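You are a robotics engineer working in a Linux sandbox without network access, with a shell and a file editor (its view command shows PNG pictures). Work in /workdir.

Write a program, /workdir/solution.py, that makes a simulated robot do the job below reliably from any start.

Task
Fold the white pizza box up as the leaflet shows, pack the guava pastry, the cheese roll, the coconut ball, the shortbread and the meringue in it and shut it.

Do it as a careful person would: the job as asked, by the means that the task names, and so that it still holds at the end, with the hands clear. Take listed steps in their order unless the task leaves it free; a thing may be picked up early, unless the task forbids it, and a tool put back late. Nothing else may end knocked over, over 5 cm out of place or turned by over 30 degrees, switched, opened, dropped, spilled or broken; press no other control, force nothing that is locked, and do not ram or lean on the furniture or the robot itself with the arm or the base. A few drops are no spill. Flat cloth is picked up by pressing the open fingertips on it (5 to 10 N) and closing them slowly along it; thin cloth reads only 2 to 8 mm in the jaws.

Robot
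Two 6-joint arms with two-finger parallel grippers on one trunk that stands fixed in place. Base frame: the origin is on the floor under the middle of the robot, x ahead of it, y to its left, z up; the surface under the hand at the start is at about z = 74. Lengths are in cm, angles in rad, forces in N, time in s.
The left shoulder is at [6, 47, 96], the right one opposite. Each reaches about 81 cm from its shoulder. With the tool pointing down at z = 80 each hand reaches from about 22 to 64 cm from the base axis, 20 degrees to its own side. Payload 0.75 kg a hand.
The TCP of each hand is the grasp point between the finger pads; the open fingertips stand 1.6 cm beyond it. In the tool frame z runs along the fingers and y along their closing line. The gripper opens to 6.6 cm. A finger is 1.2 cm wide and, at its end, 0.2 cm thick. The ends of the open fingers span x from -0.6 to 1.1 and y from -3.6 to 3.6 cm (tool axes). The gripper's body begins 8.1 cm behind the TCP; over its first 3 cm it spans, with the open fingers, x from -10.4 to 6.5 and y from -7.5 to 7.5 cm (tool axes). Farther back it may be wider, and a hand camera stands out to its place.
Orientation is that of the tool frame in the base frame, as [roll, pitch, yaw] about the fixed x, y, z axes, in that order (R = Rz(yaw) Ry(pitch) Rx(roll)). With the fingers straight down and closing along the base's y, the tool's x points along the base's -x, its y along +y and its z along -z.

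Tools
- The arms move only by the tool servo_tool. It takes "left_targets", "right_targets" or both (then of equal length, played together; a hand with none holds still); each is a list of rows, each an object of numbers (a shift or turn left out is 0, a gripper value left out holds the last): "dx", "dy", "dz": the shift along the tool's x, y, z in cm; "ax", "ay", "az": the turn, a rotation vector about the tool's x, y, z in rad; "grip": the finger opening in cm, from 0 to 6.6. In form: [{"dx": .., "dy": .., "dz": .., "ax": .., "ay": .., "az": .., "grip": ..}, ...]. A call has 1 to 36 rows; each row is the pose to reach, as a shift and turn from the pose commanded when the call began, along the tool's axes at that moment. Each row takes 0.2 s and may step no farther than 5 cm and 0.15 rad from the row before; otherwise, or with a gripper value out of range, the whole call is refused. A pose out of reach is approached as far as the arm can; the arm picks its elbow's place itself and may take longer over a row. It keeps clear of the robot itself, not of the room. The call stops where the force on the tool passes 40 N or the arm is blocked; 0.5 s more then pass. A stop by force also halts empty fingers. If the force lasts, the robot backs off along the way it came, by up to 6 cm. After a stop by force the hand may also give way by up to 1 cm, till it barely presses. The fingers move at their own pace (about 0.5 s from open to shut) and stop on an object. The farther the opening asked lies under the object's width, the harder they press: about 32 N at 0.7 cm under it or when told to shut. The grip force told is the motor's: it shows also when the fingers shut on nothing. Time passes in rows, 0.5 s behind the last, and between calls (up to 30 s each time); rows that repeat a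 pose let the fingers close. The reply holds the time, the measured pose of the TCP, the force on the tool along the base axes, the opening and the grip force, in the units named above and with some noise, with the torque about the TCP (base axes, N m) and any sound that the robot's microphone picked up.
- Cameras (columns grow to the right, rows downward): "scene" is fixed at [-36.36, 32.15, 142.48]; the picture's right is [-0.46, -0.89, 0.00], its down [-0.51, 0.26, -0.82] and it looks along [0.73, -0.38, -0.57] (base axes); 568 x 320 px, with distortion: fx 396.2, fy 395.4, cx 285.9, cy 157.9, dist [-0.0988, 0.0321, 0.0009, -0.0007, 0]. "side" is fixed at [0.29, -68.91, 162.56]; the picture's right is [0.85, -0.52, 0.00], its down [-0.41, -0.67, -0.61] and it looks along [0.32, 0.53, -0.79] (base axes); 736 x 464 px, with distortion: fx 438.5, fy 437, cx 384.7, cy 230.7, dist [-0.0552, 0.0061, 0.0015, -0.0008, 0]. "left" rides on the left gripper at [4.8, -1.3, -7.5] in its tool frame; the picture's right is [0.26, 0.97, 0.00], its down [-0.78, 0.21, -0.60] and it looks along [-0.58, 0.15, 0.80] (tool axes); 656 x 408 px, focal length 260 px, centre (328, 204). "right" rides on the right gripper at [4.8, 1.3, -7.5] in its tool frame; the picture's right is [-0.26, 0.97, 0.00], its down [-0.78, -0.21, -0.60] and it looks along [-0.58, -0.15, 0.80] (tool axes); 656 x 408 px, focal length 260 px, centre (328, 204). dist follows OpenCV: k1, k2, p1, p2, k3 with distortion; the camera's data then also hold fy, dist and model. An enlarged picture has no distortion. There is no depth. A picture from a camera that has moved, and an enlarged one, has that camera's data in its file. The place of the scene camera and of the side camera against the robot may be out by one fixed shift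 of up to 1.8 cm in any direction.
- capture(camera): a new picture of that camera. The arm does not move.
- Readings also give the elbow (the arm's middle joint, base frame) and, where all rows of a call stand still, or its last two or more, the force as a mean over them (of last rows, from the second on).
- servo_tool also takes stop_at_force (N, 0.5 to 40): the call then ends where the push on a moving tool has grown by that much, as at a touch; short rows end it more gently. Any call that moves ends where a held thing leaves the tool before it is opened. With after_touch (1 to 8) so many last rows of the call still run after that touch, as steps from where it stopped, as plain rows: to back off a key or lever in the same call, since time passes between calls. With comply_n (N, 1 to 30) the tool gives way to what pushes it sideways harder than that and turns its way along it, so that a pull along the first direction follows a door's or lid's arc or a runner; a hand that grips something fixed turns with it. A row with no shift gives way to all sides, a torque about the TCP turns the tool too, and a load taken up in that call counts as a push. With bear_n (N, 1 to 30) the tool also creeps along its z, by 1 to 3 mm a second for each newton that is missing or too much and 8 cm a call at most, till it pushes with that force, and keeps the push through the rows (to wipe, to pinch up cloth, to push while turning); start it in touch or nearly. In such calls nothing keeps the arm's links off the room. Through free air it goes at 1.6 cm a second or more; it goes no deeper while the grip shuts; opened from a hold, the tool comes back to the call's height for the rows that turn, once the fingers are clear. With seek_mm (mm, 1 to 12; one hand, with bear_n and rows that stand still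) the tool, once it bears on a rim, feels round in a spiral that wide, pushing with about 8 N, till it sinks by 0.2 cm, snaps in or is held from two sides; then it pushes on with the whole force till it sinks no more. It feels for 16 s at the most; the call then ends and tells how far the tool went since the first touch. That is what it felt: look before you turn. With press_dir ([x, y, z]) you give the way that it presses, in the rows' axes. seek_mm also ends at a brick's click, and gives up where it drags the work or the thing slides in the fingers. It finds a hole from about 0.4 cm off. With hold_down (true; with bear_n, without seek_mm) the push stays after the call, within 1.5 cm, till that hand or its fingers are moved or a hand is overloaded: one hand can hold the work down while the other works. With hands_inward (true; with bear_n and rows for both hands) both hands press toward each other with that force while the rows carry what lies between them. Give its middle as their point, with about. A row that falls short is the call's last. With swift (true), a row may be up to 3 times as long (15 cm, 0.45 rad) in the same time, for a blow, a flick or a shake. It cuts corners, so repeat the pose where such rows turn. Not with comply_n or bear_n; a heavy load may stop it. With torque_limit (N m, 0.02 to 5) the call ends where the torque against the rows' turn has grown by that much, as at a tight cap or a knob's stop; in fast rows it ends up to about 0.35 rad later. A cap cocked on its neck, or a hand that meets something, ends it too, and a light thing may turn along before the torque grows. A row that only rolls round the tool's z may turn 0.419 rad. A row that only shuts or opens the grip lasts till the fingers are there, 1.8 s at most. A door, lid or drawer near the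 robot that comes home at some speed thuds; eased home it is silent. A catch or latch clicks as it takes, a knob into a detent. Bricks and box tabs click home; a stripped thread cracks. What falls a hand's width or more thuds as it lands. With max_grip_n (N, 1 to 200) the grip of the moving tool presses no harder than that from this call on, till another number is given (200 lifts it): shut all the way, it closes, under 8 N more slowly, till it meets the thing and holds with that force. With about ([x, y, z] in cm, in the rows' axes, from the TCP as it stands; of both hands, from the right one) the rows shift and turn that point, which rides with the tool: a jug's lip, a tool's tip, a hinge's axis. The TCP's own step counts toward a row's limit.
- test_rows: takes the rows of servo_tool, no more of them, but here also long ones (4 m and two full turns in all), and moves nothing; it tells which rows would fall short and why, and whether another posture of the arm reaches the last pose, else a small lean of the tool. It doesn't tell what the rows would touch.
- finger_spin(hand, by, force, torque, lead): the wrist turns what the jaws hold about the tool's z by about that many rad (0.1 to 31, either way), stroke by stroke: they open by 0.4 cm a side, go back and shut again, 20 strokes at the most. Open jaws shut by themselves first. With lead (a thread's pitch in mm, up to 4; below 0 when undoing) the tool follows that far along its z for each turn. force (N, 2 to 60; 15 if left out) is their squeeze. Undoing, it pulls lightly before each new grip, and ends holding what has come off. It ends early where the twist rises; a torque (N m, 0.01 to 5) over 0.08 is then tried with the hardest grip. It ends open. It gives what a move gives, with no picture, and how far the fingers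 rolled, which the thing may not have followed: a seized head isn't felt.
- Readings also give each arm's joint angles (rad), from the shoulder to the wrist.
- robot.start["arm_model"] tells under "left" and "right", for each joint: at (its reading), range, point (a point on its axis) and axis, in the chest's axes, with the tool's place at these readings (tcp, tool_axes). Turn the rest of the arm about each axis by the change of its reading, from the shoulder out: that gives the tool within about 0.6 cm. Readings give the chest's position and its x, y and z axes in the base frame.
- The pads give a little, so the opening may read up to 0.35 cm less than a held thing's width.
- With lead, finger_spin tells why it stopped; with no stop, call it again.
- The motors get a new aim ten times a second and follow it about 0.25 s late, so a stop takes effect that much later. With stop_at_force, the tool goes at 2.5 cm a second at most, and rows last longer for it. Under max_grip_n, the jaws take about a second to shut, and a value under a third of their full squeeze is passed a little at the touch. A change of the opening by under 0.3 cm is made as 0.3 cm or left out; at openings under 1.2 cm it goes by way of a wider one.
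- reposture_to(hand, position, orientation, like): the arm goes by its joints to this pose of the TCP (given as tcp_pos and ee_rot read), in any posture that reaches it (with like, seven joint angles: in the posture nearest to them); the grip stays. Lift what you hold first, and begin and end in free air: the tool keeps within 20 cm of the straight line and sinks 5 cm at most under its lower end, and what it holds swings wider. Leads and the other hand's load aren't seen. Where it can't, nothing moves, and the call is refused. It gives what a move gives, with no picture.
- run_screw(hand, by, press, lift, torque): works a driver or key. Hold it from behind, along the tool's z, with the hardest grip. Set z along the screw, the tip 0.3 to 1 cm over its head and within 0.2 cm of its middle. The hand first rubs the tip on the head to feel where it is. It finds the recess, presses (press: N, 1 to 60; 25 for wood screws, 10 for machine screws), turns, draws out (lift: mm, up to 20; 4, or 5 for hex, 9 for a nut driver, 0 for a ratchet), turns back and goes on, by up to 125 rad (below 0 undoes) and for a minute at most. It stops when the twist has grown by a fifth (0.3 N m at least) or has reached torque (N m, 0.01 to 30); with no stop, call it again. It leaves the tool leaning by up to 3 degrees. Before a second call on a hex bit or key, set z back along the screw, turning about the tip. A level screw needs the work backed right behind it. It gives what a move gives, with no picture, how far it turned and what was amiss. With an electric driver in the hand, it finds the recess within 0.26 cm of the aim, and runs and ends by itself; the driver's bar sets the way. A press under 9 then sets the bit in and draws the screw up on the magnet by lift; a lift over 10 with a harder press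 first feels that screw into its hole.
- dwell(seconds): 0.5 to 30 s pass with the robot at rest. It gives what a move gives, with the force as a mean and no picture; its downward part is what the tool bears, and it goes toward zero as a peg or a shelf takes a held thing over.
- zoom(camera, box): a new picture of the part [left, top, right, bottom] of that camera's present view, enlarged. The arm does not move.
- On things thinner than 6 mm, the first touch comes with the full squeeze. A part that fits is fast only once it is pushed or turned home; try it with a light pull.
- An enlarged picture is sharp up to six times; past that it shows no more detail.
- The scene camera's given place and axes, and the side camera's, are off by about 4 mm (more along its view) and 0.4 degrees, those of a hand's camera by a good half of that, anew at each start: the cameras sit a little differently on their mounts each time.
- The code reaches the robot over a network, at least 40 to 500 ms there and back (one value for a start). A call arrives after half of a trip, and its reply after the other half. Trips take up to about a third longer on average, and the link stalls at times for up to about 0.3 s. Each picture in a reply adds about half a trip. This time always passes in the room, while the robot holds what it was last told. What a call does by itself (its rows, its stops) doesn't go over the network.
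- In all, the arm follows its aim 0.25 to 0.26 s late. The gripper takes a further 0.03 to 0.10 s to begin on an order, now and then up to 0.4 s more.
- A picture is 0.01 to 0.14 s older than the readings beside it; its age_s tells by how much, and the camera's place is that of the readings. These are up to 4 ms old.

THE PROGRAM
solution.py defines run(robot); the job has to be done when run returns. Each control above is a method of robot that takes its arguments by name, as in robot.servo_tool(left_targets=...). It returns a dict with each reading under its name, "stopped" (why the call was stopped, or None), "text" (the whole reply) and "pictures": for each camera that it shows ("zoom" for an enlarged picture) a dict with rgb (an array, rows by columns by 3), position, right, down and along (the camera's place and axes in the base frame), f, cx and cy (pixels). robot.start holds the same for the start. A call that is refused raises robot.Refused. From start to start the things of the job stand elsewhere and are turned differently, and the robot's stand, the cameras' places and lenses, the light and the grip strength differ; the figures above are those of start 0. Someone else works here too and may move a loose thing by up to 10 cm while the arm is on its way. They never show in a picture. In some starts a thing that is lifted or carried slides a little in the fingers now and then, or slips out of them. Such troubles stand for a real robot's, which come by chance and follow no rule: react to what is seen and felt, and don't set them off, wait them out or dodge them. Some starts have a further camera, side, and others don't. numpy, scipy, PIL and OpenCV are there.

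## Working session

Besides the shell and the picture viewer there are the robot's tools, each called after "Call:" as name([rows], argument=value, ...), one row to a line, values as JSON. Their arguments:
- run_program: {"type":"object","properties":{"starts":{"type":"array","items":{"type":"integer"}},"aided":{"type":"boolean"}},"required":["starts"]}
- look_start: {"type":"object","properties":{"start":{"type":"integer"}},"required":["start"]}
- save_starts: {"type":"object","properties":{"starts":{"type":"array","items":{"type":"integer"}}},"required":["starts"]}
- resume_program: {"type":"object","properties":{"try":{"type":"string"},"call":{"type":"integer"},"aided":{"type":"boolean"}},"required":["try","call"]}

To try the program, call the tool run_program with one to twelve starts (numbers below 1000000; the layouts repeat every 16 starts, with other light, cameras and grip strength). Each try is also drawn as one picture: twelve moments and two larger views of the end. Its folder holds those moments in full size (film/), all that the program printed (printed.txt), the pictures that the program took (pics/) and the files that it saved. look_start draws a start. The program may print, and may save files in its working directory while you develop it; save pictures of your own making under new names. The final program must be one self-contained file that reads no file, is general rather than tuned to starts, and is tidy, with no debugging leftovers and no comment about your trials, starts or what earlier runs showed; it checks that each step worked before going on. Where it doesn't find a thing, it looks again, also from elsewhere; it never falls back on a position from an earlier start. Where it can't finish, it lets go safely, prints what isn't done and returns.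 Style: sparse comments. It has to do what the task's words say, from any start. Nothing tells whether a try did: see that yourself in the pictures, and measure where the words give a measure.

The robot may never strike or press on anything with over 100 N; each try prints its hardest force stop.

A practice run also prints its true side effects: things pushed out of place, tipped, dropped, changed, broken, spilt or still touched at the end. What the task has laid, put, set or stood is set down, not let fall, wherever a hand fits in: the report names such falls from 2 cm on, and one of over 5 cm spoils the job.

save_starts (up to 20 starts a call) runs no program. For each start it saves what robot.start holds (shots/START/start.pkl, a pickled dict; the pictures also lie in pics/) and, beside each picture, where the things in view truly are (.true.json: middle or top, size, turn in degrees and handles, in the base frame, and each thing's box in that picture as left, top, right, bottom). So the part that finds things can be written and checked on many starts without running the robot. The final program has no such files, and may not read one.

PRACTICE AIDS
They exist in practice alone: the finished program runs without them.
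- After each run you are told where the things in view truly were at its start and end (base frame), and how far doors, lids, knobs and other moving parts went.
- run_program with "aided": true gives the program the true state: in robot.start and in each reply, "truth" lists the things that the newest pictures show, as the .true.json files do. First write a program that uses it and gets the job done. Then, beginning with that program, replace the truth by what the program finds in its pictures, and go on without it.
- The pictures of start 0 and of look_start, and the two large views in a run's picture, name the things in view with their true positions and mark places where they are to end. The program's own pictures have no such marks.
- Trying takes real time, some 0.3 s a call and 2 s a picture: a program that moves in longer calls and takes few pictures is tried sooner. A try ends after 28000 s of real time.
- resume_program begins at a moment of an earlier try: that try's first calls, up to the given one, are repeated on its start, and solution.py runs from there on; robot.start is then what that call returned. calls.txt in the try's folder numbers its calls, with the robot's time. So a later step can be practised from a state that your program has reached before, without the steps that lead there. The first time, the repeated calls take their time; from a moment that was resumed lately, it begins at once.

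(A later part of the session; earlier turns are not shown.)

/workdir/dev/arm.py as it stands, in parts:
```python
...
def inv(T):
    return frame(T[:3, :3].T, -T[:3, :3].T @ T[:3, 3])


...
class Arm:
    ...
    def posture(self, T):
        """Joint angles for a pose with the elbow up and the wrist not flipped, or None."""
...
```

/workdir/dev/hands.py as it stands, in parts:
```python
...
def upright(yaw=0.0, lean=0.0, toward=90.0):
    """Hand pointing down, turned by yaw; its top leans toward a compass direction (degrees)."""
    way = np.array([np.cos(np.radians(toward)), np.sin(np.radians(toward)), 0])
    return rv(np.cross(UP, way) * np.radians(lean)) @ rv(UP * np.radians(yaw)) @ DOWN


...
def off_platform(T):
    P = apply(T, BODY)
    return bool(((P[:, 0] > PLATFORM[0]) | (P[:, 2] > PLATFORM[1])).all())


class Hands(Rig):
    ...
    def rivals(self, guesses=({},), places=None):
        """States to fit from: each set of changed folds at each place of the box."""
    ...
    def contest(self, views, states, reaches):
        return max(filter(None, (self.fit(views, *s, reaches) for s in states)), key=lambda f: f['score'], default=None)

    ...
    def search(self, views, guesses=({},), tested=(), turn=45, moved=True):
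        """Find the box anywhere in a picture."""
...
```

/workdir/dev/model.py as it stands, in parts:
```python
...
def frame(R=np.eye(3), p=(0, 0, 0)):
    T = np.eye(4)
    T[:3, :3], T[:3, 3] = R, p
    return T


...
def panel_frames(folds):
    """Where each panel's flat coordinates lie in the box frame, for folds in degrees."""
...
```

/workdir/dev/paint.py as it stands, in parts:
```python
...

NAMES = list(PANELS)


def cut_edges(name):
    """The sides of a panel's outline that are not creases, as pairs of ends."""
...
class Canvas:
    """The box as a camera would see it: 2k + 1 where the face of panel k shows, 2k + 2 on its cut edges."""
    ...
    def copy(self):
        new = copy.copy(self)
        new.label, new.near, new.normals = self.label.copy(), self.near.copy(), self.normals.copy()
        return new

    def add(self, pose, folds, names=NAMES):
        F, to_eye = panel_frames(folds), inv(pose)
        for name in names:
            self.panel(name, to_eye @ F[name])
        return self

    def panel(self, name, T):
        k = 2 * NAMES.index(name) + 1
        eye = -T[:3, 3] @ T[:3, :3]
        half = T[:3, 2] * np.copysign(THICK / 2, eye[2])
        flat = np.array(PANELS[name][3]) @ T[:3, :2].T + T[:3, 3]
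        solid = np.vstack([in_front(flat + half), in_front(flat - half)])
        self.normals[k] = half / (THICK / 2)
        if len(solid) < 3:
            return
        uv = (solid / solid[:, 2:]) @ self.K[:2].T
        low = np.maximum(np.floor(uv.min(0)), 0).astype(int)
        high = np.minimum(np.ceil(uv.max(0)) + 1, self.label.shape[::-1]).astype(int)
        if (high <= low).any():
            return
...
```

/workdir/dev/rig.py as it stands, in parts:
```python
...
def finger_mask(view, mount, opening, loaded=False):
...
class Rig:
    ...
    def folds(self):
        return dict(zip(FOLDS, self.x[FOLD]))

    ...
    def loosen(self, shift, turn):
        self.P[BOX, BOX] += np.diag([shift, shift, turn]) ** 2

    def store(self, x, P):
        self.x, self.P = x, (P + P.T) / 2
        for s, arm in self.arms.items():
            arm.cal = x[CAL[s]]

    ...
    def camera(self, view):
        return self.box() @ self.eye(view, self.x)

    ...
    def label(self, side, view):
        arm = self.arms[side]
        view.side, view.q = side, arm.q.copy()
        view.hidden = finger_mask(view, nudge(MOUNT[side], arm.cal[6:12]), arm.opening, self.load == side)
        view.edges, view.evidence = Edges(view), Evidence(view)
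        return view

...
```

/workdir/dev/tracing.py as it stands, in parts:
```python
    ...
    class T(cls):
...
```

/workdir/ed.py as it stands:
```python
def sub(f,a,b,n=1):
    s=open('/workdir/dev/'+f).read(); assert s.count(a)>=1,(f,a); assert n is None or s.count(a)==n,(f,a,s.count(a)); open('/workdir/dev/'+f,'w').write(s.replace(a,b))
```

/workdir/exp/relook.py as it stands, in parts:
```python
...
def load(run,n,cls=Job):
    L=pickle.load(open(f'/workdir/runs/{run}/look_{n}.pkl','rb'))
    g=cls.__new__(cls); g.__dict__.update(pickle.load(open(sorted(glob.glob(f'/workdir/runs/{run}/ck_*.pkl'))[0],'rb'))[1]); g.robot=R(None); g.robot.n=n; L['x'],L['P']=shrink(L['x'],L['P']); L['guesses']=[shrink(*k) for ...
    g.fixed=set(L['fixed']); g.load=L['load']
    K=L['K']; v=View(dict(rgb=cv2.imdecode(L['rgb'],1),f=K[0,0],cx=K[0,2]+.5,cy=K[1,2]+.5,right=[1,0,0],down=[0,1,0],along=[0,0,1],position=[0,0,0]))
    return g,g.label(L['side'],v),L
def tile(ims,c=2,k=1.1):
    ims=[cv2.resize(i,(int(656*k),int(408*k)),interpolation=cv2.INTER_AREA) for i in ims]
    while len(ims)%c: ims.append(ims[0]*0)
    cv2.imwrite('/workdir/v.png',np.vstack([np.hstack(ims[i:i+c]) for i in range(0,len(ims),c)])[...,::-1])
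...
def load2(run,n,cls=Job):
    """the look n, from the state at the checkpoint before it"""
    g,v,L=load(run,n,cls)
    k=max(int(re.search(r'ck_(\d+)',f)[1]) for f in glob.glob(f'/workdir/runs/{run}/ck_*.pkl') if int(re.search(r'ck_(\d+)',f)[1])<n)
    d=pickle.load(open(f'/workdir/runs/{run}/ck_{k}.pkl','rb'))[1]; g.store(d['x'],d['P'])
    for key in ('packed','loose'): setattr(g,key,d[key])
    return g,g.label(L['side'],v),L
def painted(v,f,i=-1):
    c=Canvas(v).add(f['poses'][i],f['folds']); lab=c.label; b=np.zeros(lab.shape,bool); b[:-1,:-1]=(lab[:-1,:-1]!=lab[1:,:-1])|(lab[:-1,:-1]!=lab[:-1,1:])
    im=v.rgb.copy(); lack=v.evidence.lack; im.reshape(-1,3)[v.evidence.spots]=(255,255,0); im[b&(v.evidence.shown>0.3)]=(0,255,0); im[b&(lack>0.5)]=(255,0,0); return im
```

View /workdir/v.png

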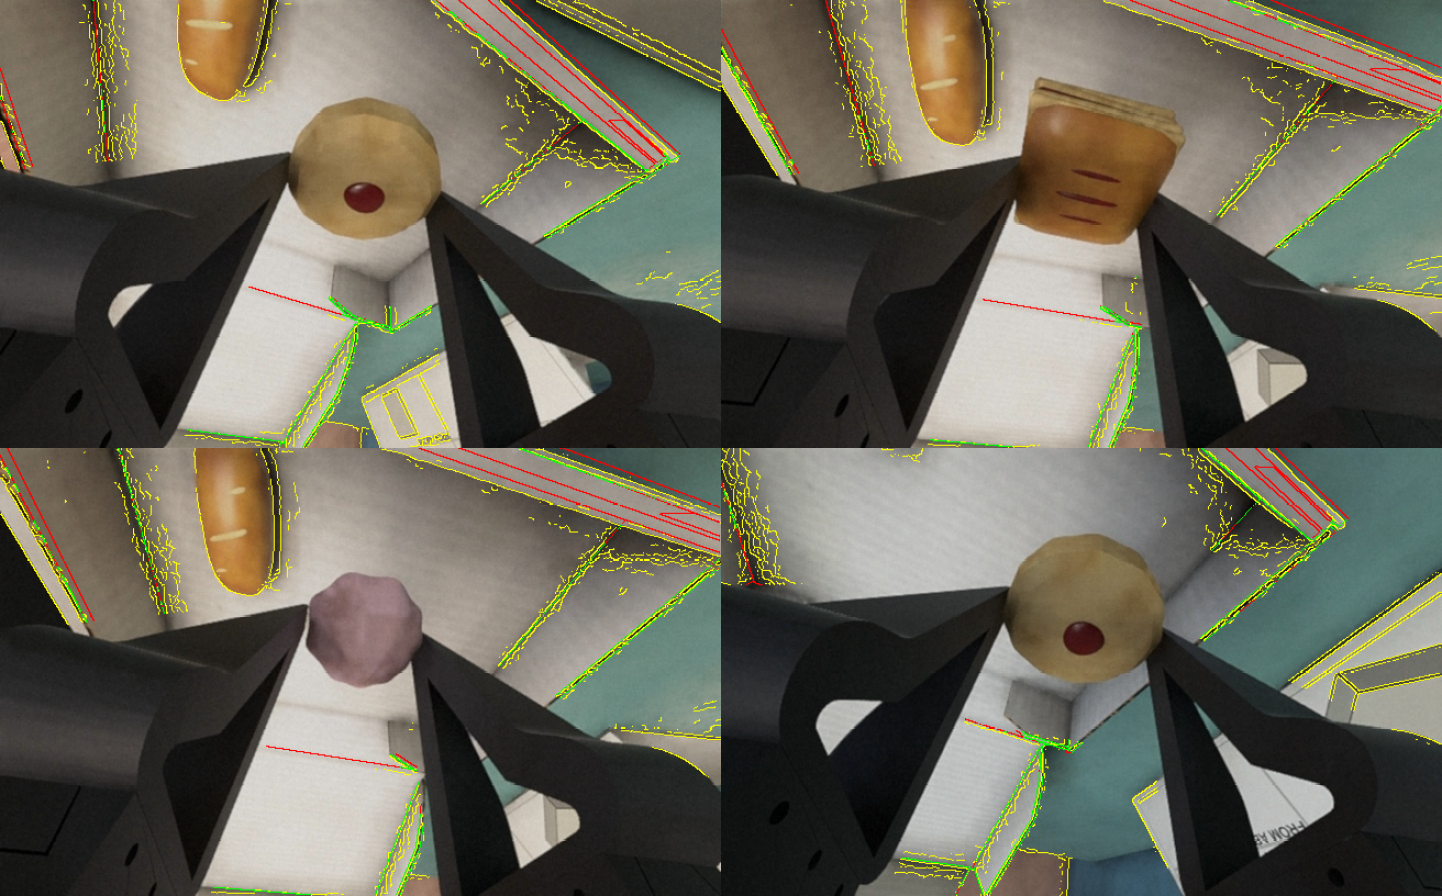

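```bash
cd /workdir; cat dev/model.py
```

```text
import copy
import numpy as np
import cv2
from scipy.spatial.transform import Rotation as Rot

THICK = 0.28
UP = np.array([0.0, 0.0, 1.0])


def rv(v):
    return Rot.from_rotvec(v).as_matrix()


def rvec(R):
    return Rot.from_matrix(R).as_rotvec()


def frame(R=np.eye(3), p=(0, 0, 0)):
    T = np.eye(4)
    T[:3, :3], T[:3, 3] = R, p
    return T


def apply(T, P):
    return np.asarray(P, float) @ T[:3, :3].T + T[:3, 3]


def both(half):
    return half + [(-x, y) for x, y in half[::-1]]


def make_panels():
    """name: (parent, point on the crease, way the panel lies from it, flat outline)"""
    p = {
        'base': (None, (0, 0), (0, 1), both([(11.15, -9.65), (11.15, 9.65)])),
        'front': ('base', (0, 9.65), (0, 1), both([(11.25, 9.65), (11.25, 14.45)])),
        'top': ('front', (0, 14.45), (0, 1), both([(10.87, 14.45), (10.85, 15.14)])),
        'inner': ('top', (0, 15.14), (0, 1), both([(10.85, 15.14), (10.55, 19.72)])),
        'back': ('base', (0, -9.65), (0, -1), both([(11.15, -14.45), (11.15, -9.65)])),
        'lid': ('back', (0, -14.45), (0, -1), both([(10.7, -32.78), (10.7, -14.45)])),
        'flap': ('lid', (0, -32.78), (0, -1), both([(9.03, -36.9), (10.22, -32.78)])),
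    }
    wing = [(10.7, -32.22), (14.7, -30.7), (14.7, -19.55), (13.95, -18.0), (13.1, -16.75),
            (12.25, -15.85), (11.45, -15.3), (10.7, -15.12)]
    front_ear = [(11.45, 9.32), (15.73, 9.32), (15.73, 13.27), (14.7, 15.3), (11.45, 15.3)]
    back_ear = [(11.45, -14.95), (14.75, -14.95), (15.73, -12.95), (15.73, -9.32), (11.45, -9.32)]
    side = [(11.15, -9.38), (15.95, -9.38), (15.95, 9.38), (11.15, 9.38)]
    for s, n in ((1, '+'), (-1, '-')):
        def put(poly):
            return [(s * x, y) for x, y in poly[::s]]
        p['side' + n] = ('base', (s * 11.15, 0), (s, 0), put(side))
        p['fear' + n] = ('side' + n, (s * 13.6, 9.32), (0, 1), put(front_ear))
        p['bear' + n] = ('side' + n, (s * 13.6, -9.32), (0, -1), put(back_ear))
        p['wing' + n] = ('lid', (s * 10.65, -23.6), (s, 0), put(wing))
    return p


PANELS = make_panels()
SLOTS = [[(s * x, y) for x, y in [(4.34, 8.75), (4.34, 9.2), (7.96, 9.2), (7.96, 8.75)][::s]]
         for s in (1, -1)]
TWISTS = {name: np.array([[0, 0, -u, 0], [0, 0, -v, 0], [u, v, 0, -u * x - v * y], [0, 0, 0, 0]])
          for name, (_, (x, y), (u, v), _) in PANELS.items()}


def family(name):
    """A panel and all that hang on it."""
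    return [name] + [n for child, v in PANELS.items() if v[0] == name for n in family(child)]


def panel_frames(folds):
    """Where each panel's flat coordinates lie in the box frame, for folds in degrees."""
    F = {'base': frame(p=(0, 0, THICK / 2))}
    for name, (parent, *_) in PANELS.items():
        if parent:
            a, K = np.radians(folds.get(name, 0.0)), TWISTS[name]
            F[name] = F[parent] @ (np.eye(4) + np.sin(a) * K + (1 - np.cos(a)) * K @ K)
    return F


def make_prisms():
    out = {}
    for name, (_, _, _, poly) in PANELS.items():
        a = np.array(poly)
        d = np.roll(a, -1, 0) - a
        n = np.c_[d[:, 1], -d[:, 0], 0 * d[:, 0]] / np.linalg.norm(d, axis=1)[:, None]
        out[name] = (np.vstack([UP, -UP, n]), np.r_[THICK / 2, THICK / 2, (n[:, :2] * a).sum(1)])
    return out


PRISMS = make_prisms()


def cast(F, eye, rays):
    """Depth, panel number and face normal where each ray meets the box."""
    depth = np.full(len(rays), np.inf)
    which = np.full(len(rays), -1)
    face = np.zeros(len(rays), int)
    normal = np.zeros((len(rays), 3))
    for k, (name, (n, d)) in enumerate(PRISMS.items()):
        n = n @ F[name][:3, :3].T
        gap = d + n @ (F[name][:3, 3] - eye)
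        rate = rays @ n.T
        t = gap / np.where(abs(rate) < 1e-9, 1e-9, rate)
        entry = np.where(rate < 0, t, -np.inf)
        near, far = entry.max(1), np.where(rate >= 0, t, np.inf).min(1)
        hit = (near < far) & (near > 0) & (near < depth)
        depth[hit], which[hit], face[hit] = near[hit], k, entry.argmax(1)[hit]
        normal[hit] = n[face[hit]]
    return depth, which, face, normal


def make_samples(step=0.45):
    names, pts, outs, slot = [], [], [], []
    polys = [(n, v[3], False) for n, v in PANELS.items()] + [('base', s, True) for s in SLOTS]
    for name, poly, is_slot in polys:
        a = np.array(poly)
        for p, q in zip(a, np.roll(a, -1, 0)):
            length = np.linalg.norm(q - p)
            n = max(1, int(length / step))
            for u in (np.arange(n) + 0.5) / n:
                names.append(name)
                pts.append([*(p + u * (q - p)), 0])
                outs.append([(q - p)[1] / length, -(q - p)[0] / length, 0])
                slot.append(is_slot)
    index = np.array([list(PANELS).index(n) for n in names])
    return index, np.array(pts), np.array(outs), np.array(slot)


S_PANEL, S_POINT, S_OUT, S_SLOT = make_samples()


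class View:
    """A picture with its camera; pose is the camera's frame (right, down, along)."""

    def __init__(self, pic):
        self.rgb = np.asarray(pic['rgb'])
        self.h, self.w = self.rgb.shape[:2]
        self.K = np.array([[pic['f'], 0, pic['cx'] - 0.5],
                           [0, pic.get('fy', pic['f']), pic['cy'] - 0.5], [0, 0, 1.0]])
        self.dist = np.array(pic['dist'] if pic.get('dist') is not None else np.zeros(5), float)
        axes = np.c_[pic['right'], pic['down'], pic['along']]
        self.pose = frame(Rot.from_matrix(axes).as_matrix(), pic['position'])

    def project(self, pose, P):
        Q = (np.asarray(P, float) - pose[:3, 3]) @ pose[:3, :3]
        z = np.maximum(Q[..., 2], 1e-3)
        x, y = Q[..., 0] / z, Q[..., 1] / z
        k1, k2, p1, p2, k3 = self.dist
        r = np.minimum(x * x + y * y, 2.0)
        g = 1 + r * (k1 + r * (k2 + r * k3))
        x, y = x * g + 2 * p1 * x * y + p2 * (r + 2 * x * x), y * g + p1 * (r + 2 * y * y) + 2 * p2 * x * y
        return np.stack([self.K[0, 2] + self.K[0, 0] * x, self.K[1, 2] + self.K[1, 1] * y], -1)

    def rays(self, pose, uv):
        xy = cv2.undistortPoints(np.asarray(uv, float).reshape(-1, 1, 2), self.K, self.dist)[:, 0]
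        d = np.c_[xy, np.ones(len(xy))] @ pose[:3, :3].T
        return d / np.linalg.norm(d, axis=1)[:, None]

    def inside(self, uv, margin=2):
        return ((uv[..., 0] >= margin) & (uv[..., 0] < self.w - 1 - margin)
                & (uv[..., 1] >= margin) & (uv[..., 1] < self.h - 1 - margin))


def place_samples(F, index, local):
    M = np.array([F[n] for n in PANELS])[index]
    return np.einsum('nij,nj->ni', M[:, :3, :3], local) + M[:, :3, 3]


def visible_edges(view, pose, folds):
    """Edge points of the faces that the camera sees: panel, flat place, pixel, normal, kind."""
    F = panel_frames(folds)
    eye = pose[:3, 3]
    facing = np.array([np.sign((eye - F[n][:3, 3]) @ F[n][:3, 2]) for n in PANELS])
    local = S_POINT + np.outer(facing[S_PANEL], UP) * THICK / 2
    P = place_samples(F, S_PANEL, local)
    uv = view.project(pose, P)
    along = view.project(pose, place_samples(F, S_PANEL, local + 0.05 * np.cross(UP, S_OUT))) - uv
    out = view.project(pose, place_samples(F, S_PANEL, local + 0.05 * S_OUT)) - uv
    n = np.c_[along[:, 1], -along[:, 0]] / (np.linalg.norm(along, axis=1)[:, None] + 1e-9)
    n *= np.sign((n * out).sum(1))[:, None]
    keep = np.flatnonzero(view.inside(uv) & ((P - eye) @ pose[:3, 2] > 2))
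    if not len(keep):
        return S_PANEL[keep], local[keep], uv[keep], n[keep], keep
    _, which, face, normal = cast(F, eye, view.rays(pose, uv[keep] - 1.2 * n[keep]))
    d1, _, face1, normal1 = cast(F, eye, view.rays(pose, uv[keep] + 1.2 * n[keep]))
    d2, _, _, _ = cast(F, eye, view.rays(pose, uv[keep] + (2 + view.K[0, 0] * THICK / np.linalg.norm(P[keep] - eye, axis=1))[:, None] * n[keep]))
    own = (which == S_PANEL[keep]) & (face < 2)
    behind = d1 - np.linalg.norm(P[keep] - eye, axis=1)
    free = np.isinf(d1) | ((face1 >= 2) & np.isinf(d2)) | S_SLOT[keep]
    step = (behind > 1.0) | (face1 >= 2)
    bend = (normal * normal1).sum(1) < 0.8
    kind = np.where(free, 0, np.where(step, 1, np.where(bend, 2, -1)))
    ok = own & (kind >= 0)
    keep = keep[ok]
    return S_PANEL[keep], local[keep], uv[keep], n[keep], kind[ok]
```

```bash
cd /workdir; python3 - <<'E'
from ed import sub
sub('paint.py',"""        F, to_eye = panel_frames(folds), inv(pose)
        for name in names:
            self.panel(name, to_eye @ F[name])
        return self

    def panel(self, name, T):
        k = 2 * NAMES.index(name) + 1
""","""        F, to_eye, rolled = panel_frames(folds), inv(pose), sum(folds[n] for n in ROLL) > 262
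        for name in names:
            if not (rolled and name.startswith('fear')):
                self.panel(name, to_eye @ F[name], 2 * NAMES.index('top' if rolled and name in ROLL else name) + 1, folds.get(name, 0) > 70)
        return self

    def panel(self, name, T, k, square):
""")
sub('paint.py',"""        flat = np.array(PANELS[name][3]) @ T[:3, :2].T + T[:3, 3]
""","""        _, point, way, outline = PANELS[name]
        corner = square * FILL * np.outer((np.array(outline) - point) @ way < 0.1, way)
        flat = (outline - corner) @ T[:3, :2].T + T[:3, 3]
""")
sub('paint.py',"NAMES = list(PANELS)\n","NAMES = list(PANELS)\nROLL = ('front', 'top', 'inner')\nFILL = 0.14\n")
E
cat > exp/loaded.py <<'E'
from relook import *
import paint
def cases(pred,step=1):
    out=[]
    for f in sorted(glob.glob('/workdir/runs/052_start*/look_*.pkl')):
        L=pickle.load(open(f,'rb'))
        if pred(L): out.append((f.split('/')[3],int(re.search(r'look_(\d+)',f)[1])))
    return out[::step]
if __name__=='__main__':
    C=cases(lambda L:L['load'],2); print(len(C))
    for fill in (0,.14):
        paint.FILL=fill; S=[]
        for run,n in C:
            g,v,L=load2(run,n); g.loosen(.5,.015)
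            f=g.contest([v],g.rivals(),(24,16,10,6,4,3)); S.append((f['share'],f['count'],f['score']))
        S=np.array(S); print(fill,np.sort(S[:,0]).round(2)[:30],np.median(S,0),np.sort(S[:,1])[:10])
E
cd exp; python3 loaded.py
```

```text
61
0 [0.23 0.25 0.27 0.28 0.41 0.41 0.44 0.45 0.47 0.47 0.51 0.51 0.53 0.53 0.54 0.54 0.55 0.55 0.57 0.6  0.61 0.63 0.65 0.69 0.71 0.71 0.72 0.72 0.75 0.76] [   0.77   60.   1579.47] [12. 20. 24. 27. 27. 28. 32. 32. 33. 33.]
0.14 [0.23 0.24 0.27 0.28 0.33 0.33 0.34 0.35 0.41 0.41 0.41 0.42 0.44 0.45 0.47 0.48 0.48 0.51 0.51 0.51 0.51 0.51 0.52 0.52 0.53 0.57 0.59 0.62 0.63 0.66] [   0.66   60.   1526.09] [12. 20. 24. 27. 27. 28. 32. 32. 33. 33.]
```

```bash
cd /workdir; python3 - <<'E'
from ed import sub
sub('paint.py',"""        _, point, way, outline = PANELS[name]
        corner = square * FILL * np.outer((np.array(outline) - point) @ way < 0.1, way)
        flat = (outline - corner) @ T[:3, :2].T + T[:3, 3]
""","""        flat = np.array(PANELS[name][3]) @ T[:3, :2].T + T[:3, 3]
""")
sub('paint.py',"FILL = 0.14\n","")
sub('paint.py',", folds.get(name, 0) > 70)",")")
sub('paint.py',"k, square)","k)")
E
cd exp; python3 - <<'E'
from loaded import *
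C=cases(lambda L:L['load'],2); R_=[]
for run,n in C:
    g,v,L=load2(run,n); g.loosen(.5,.015)
    f=g.contest([v],g.rivals(),(24,16,10,6,4,3)); R_.append((f['share'],run,n,painted(v,f),f['missing']))
R_.sort(key=lambda r:r[0]); pick=R_[:20:2][:9]
for r in pick: print(round(r[0],2),r[1],r[2],r[4])
tile([r[3] for r in pick],3,.75)
E
```

```text
0.23 052_start60 465 ['top']
0.27 052_start55 323 ['side-', 'side+', 'bear-', 'wing+']
0.41 052_start60 497 ['top', 'wing+', 'flap', 'bear-', 'back']
0.44 052_start53 490 ['top', 'side-', 'bear+']
0.47 052_start60 501 ['top', 'wing+', 'flap', 'back', 'bear-', 'side-']
0.51 052_start60 439 ['top']
0.53 052_start53 434 ['top', 'side-']
0.54 052_start60 527 ['top']
0.55 052_start50 565 ['top']
```

View /workdir/v.png

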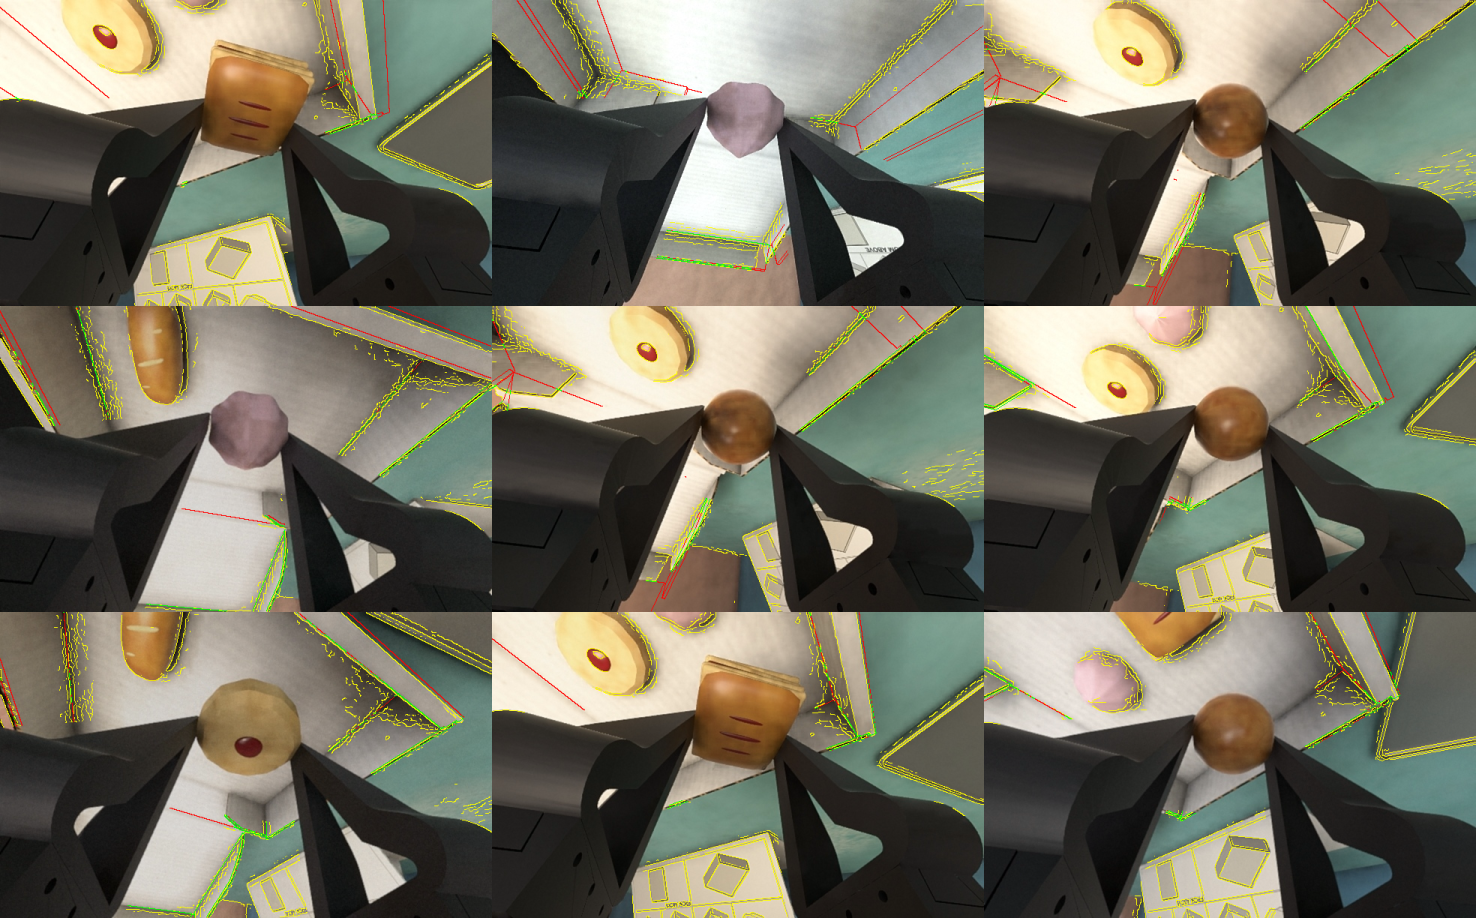

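```bash
cd /workdir/exp; cat > loaded2.py <<'E'
from loaded import *
def half(g,v,k=2):
    w=copy.copy(v); w.rgb=cv2.resize(v.rgb,(v.w//k,v.h//k),interpolation=cv2.INTER_AREA); w.h,w.w=w.rgb.shape[:2]
    w.K=v.K.copy(); w.K[:2]/=k; w.K[:2,2]+=0.5/k-0.5
    return g.label(v.side,w)
if __name__=='__main__':
    C=cases(lambda L:L['load'],2); rng=np.random.default_rng(0)
    for k in (1,2,3):
        S=[];W=[]
        for run,n in C:
            g,v,L=load2(run,n); g.loosen(.5,.015); v=half(g,v,k); x0=g.x.copy(); re_=(24,16,10,6,4,3) if k==1 else (12,8,5,4,3) if k==2 else (8,6,4,3)
            f=g.contest([v],g.rivals(),re_); S.append((f['share'],f['count'],np.linalg.norm(f['x'][BOX][:2]-x0[BOX][:2])))
            for _ in range(2):
                a=rng.uniform(0,6.28); d=rng.uniform(2.5,9)*np.array([np.cos(a),np.sin(a),0]); x=x0.copy(); x[BOX]+=d; g.store(x,g.P)
                f=g.contest([v],g.rivals(),re_)
                if f and np.linalg.norm(f['x'][BOX][:2]-x0[BOX][:2])>1.5: W.append((f['share'],f['count']))
        S=np.array(S); W=np.array(W); print(k,'right',np.sort(S[:,0]).round(2)[:16],np.median(S,0),np.sort(S[:,1])[:6],np.sort(S[:,2])[-4:]); print('  wrong',len(W),np.sort(W[W[:,1]>20,0])[::-1][:14].round(2))
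E
python3 loaded2.py
```

```text
1 right [0.23 0.25 0.27 0.28 0.41 0.41 0.44 0.45 0.47 0.47 0.51 0.51 0.53 0.53 0.54 0.54] [ 0.77 60.    0.28] [12. 20. 24. 27. 27. 28.] [0.57 0.57 0.69 1.21]
  wrong 122 [0.7  0.66 0.6  0.54 0.52 0.52 0.51 0.5  0.5  0.43 0.39 0.39 0.36 0.36]
2 right [0.23 0.29 0.29 0.35 0.5  0.56 0.57 0.57 0.58 0.61 0.62 0.66 0.68 0.71 0.74 0.78] [ 0.89 74.    0.27] [20. 25. 28. 29. 30. 32.] [0.61 0.62 0.66 0.67]
  wrong 122 [0.96 0.89 0.78 0.78 0.74 0.73 0.66 0.65 0.63 0.61 0.61 0.61 0.58 0.55]
3 right [0.28 0.29 0.33 0.35 0.39 0.41 0.44 0.5  0.53 0.54 0.55 0.63 0.64 0.66 0.67 0.78] [ 0.92 84.    0.21] [24. 26. 28. 28. 28. 35.] [0.51 0.56 0.67 0.86]
  wrong 122 [1.   0.86 0.78 0.73 0.73 0.72 0.71 0.66 0.65 0.65 0.65 0.63 0.62 0.62]
```

```bash
cd /workdir/exp; python3 - <<'E'
from relook import *
g,v,L=load2('052_start53',434); ims=[]
for side,T in (('right',frame(upright(90,15,270),(30,-48,102))),('right',frame(upright(60,15,240),(27,-48,102))),('left',frame(upright(-85,28,95),(31,27,100)))):
  for place in ((32,-9,0),(31,-16,0.1)):
    g.x[BOX]=place; a=g.arms[side]; q=a.posture(T); print(side,q,off_platform(T)); a.opening=6.6; g.load=None
    pose=inv(g.box())@a.camera(a.cal,q); c=Canvas(v).add(pose,g.folds); m=finger_mask(v,MOUNT[side],6.6)
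    im=cv2.applyColorMap((c.label*37%255).astype(np.uint8),cv2.COLORMAP_TURBO); im[m>0]//=3; ims.append(im)
tile(ims,3,.7)
E
```

```text
right [-0.27 -0.37  2.04  0.31  1.54 -1.78] True
right [-0.27 -0.37  2.04  0.31  1.54 -1.78] True
right [-0.31 -0.56  2.19  0.31  1.46 -1.3 ] True
right [-0.31 -0.56  2.19  0.31  1.46 -1.3 ] True
left [ 0.39 -0.36  2.16  0.49  1.07 -1.19] True
left [ 0.39 -0.36  2.16  0.49  1.07 -1.19] True
```

View /workdir/v.png

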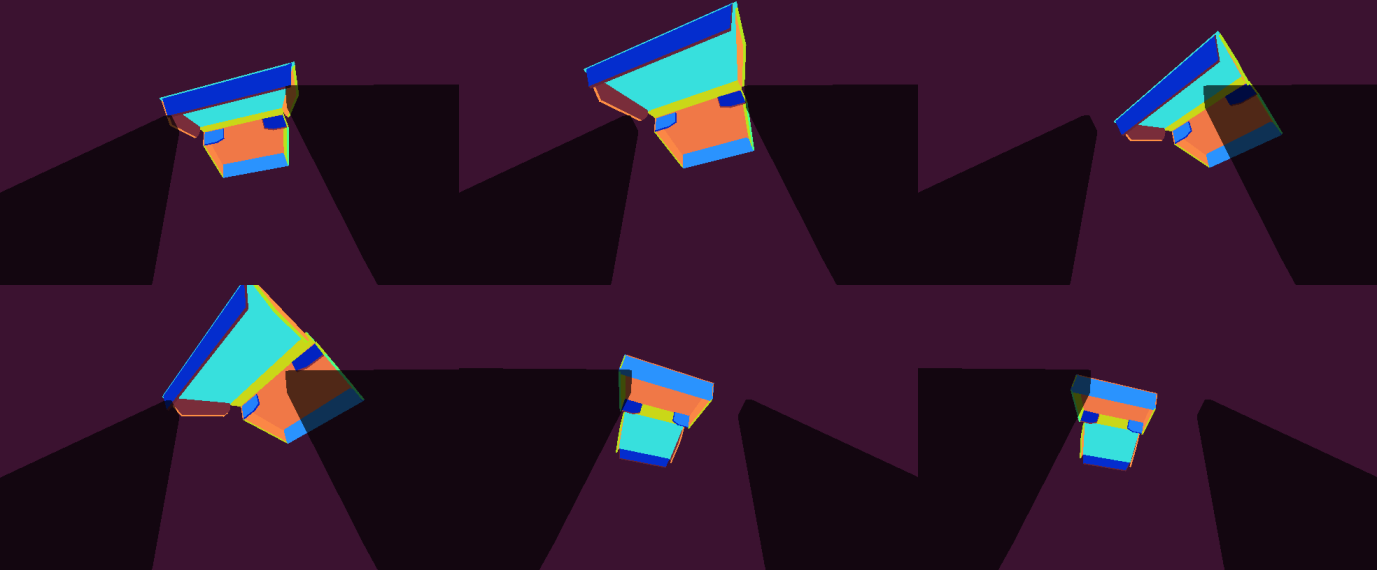

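```bash
cd /workdir; ls; wc -l dev/*.py; cat solution.py
```

```text
all_scene.png
bak
dev
ed.py
exp
lay.png
lg.py
lg.sh
mont.py
pics
pk.py
pr.py
pr2.py
rl.py
runs
shots
solution.py
start0
v.png
    20 dev/an1.py
    38 dev/an2.py
    19 dev/an3.py
     9 dev/an4.py
   124 dev/arm.py
    29 dev/base0.py
   130 dev/dbg.py
    42 dev/fingerfit.py
    37 dev/fit0.py
   241 dev/fold.py
   351 dev/hands.py
    64 dev/job.py
    20 dev/lay.py
   173 dev/lid.py
   195 dev/model.py
   281 dev/pack.py
   137 dev/paint.py
    69 dev/pastry.py
   322 dev/rig.py
   206 dev/roll.py
    46 dev/scene.py
    16 dev/sheet.py
   145 dev/sim.py
    26 dev/tracing.py
    29 dev/util.py
  2769 total
import sys; sys.path[:0]=['/workdir/dev','/workdir/exp']
from tracing import *
from job import *
def run(robot):
    g=traced(Job)(Counted(robot))
    guard(lambda: log('LEFT',g.work()))
```

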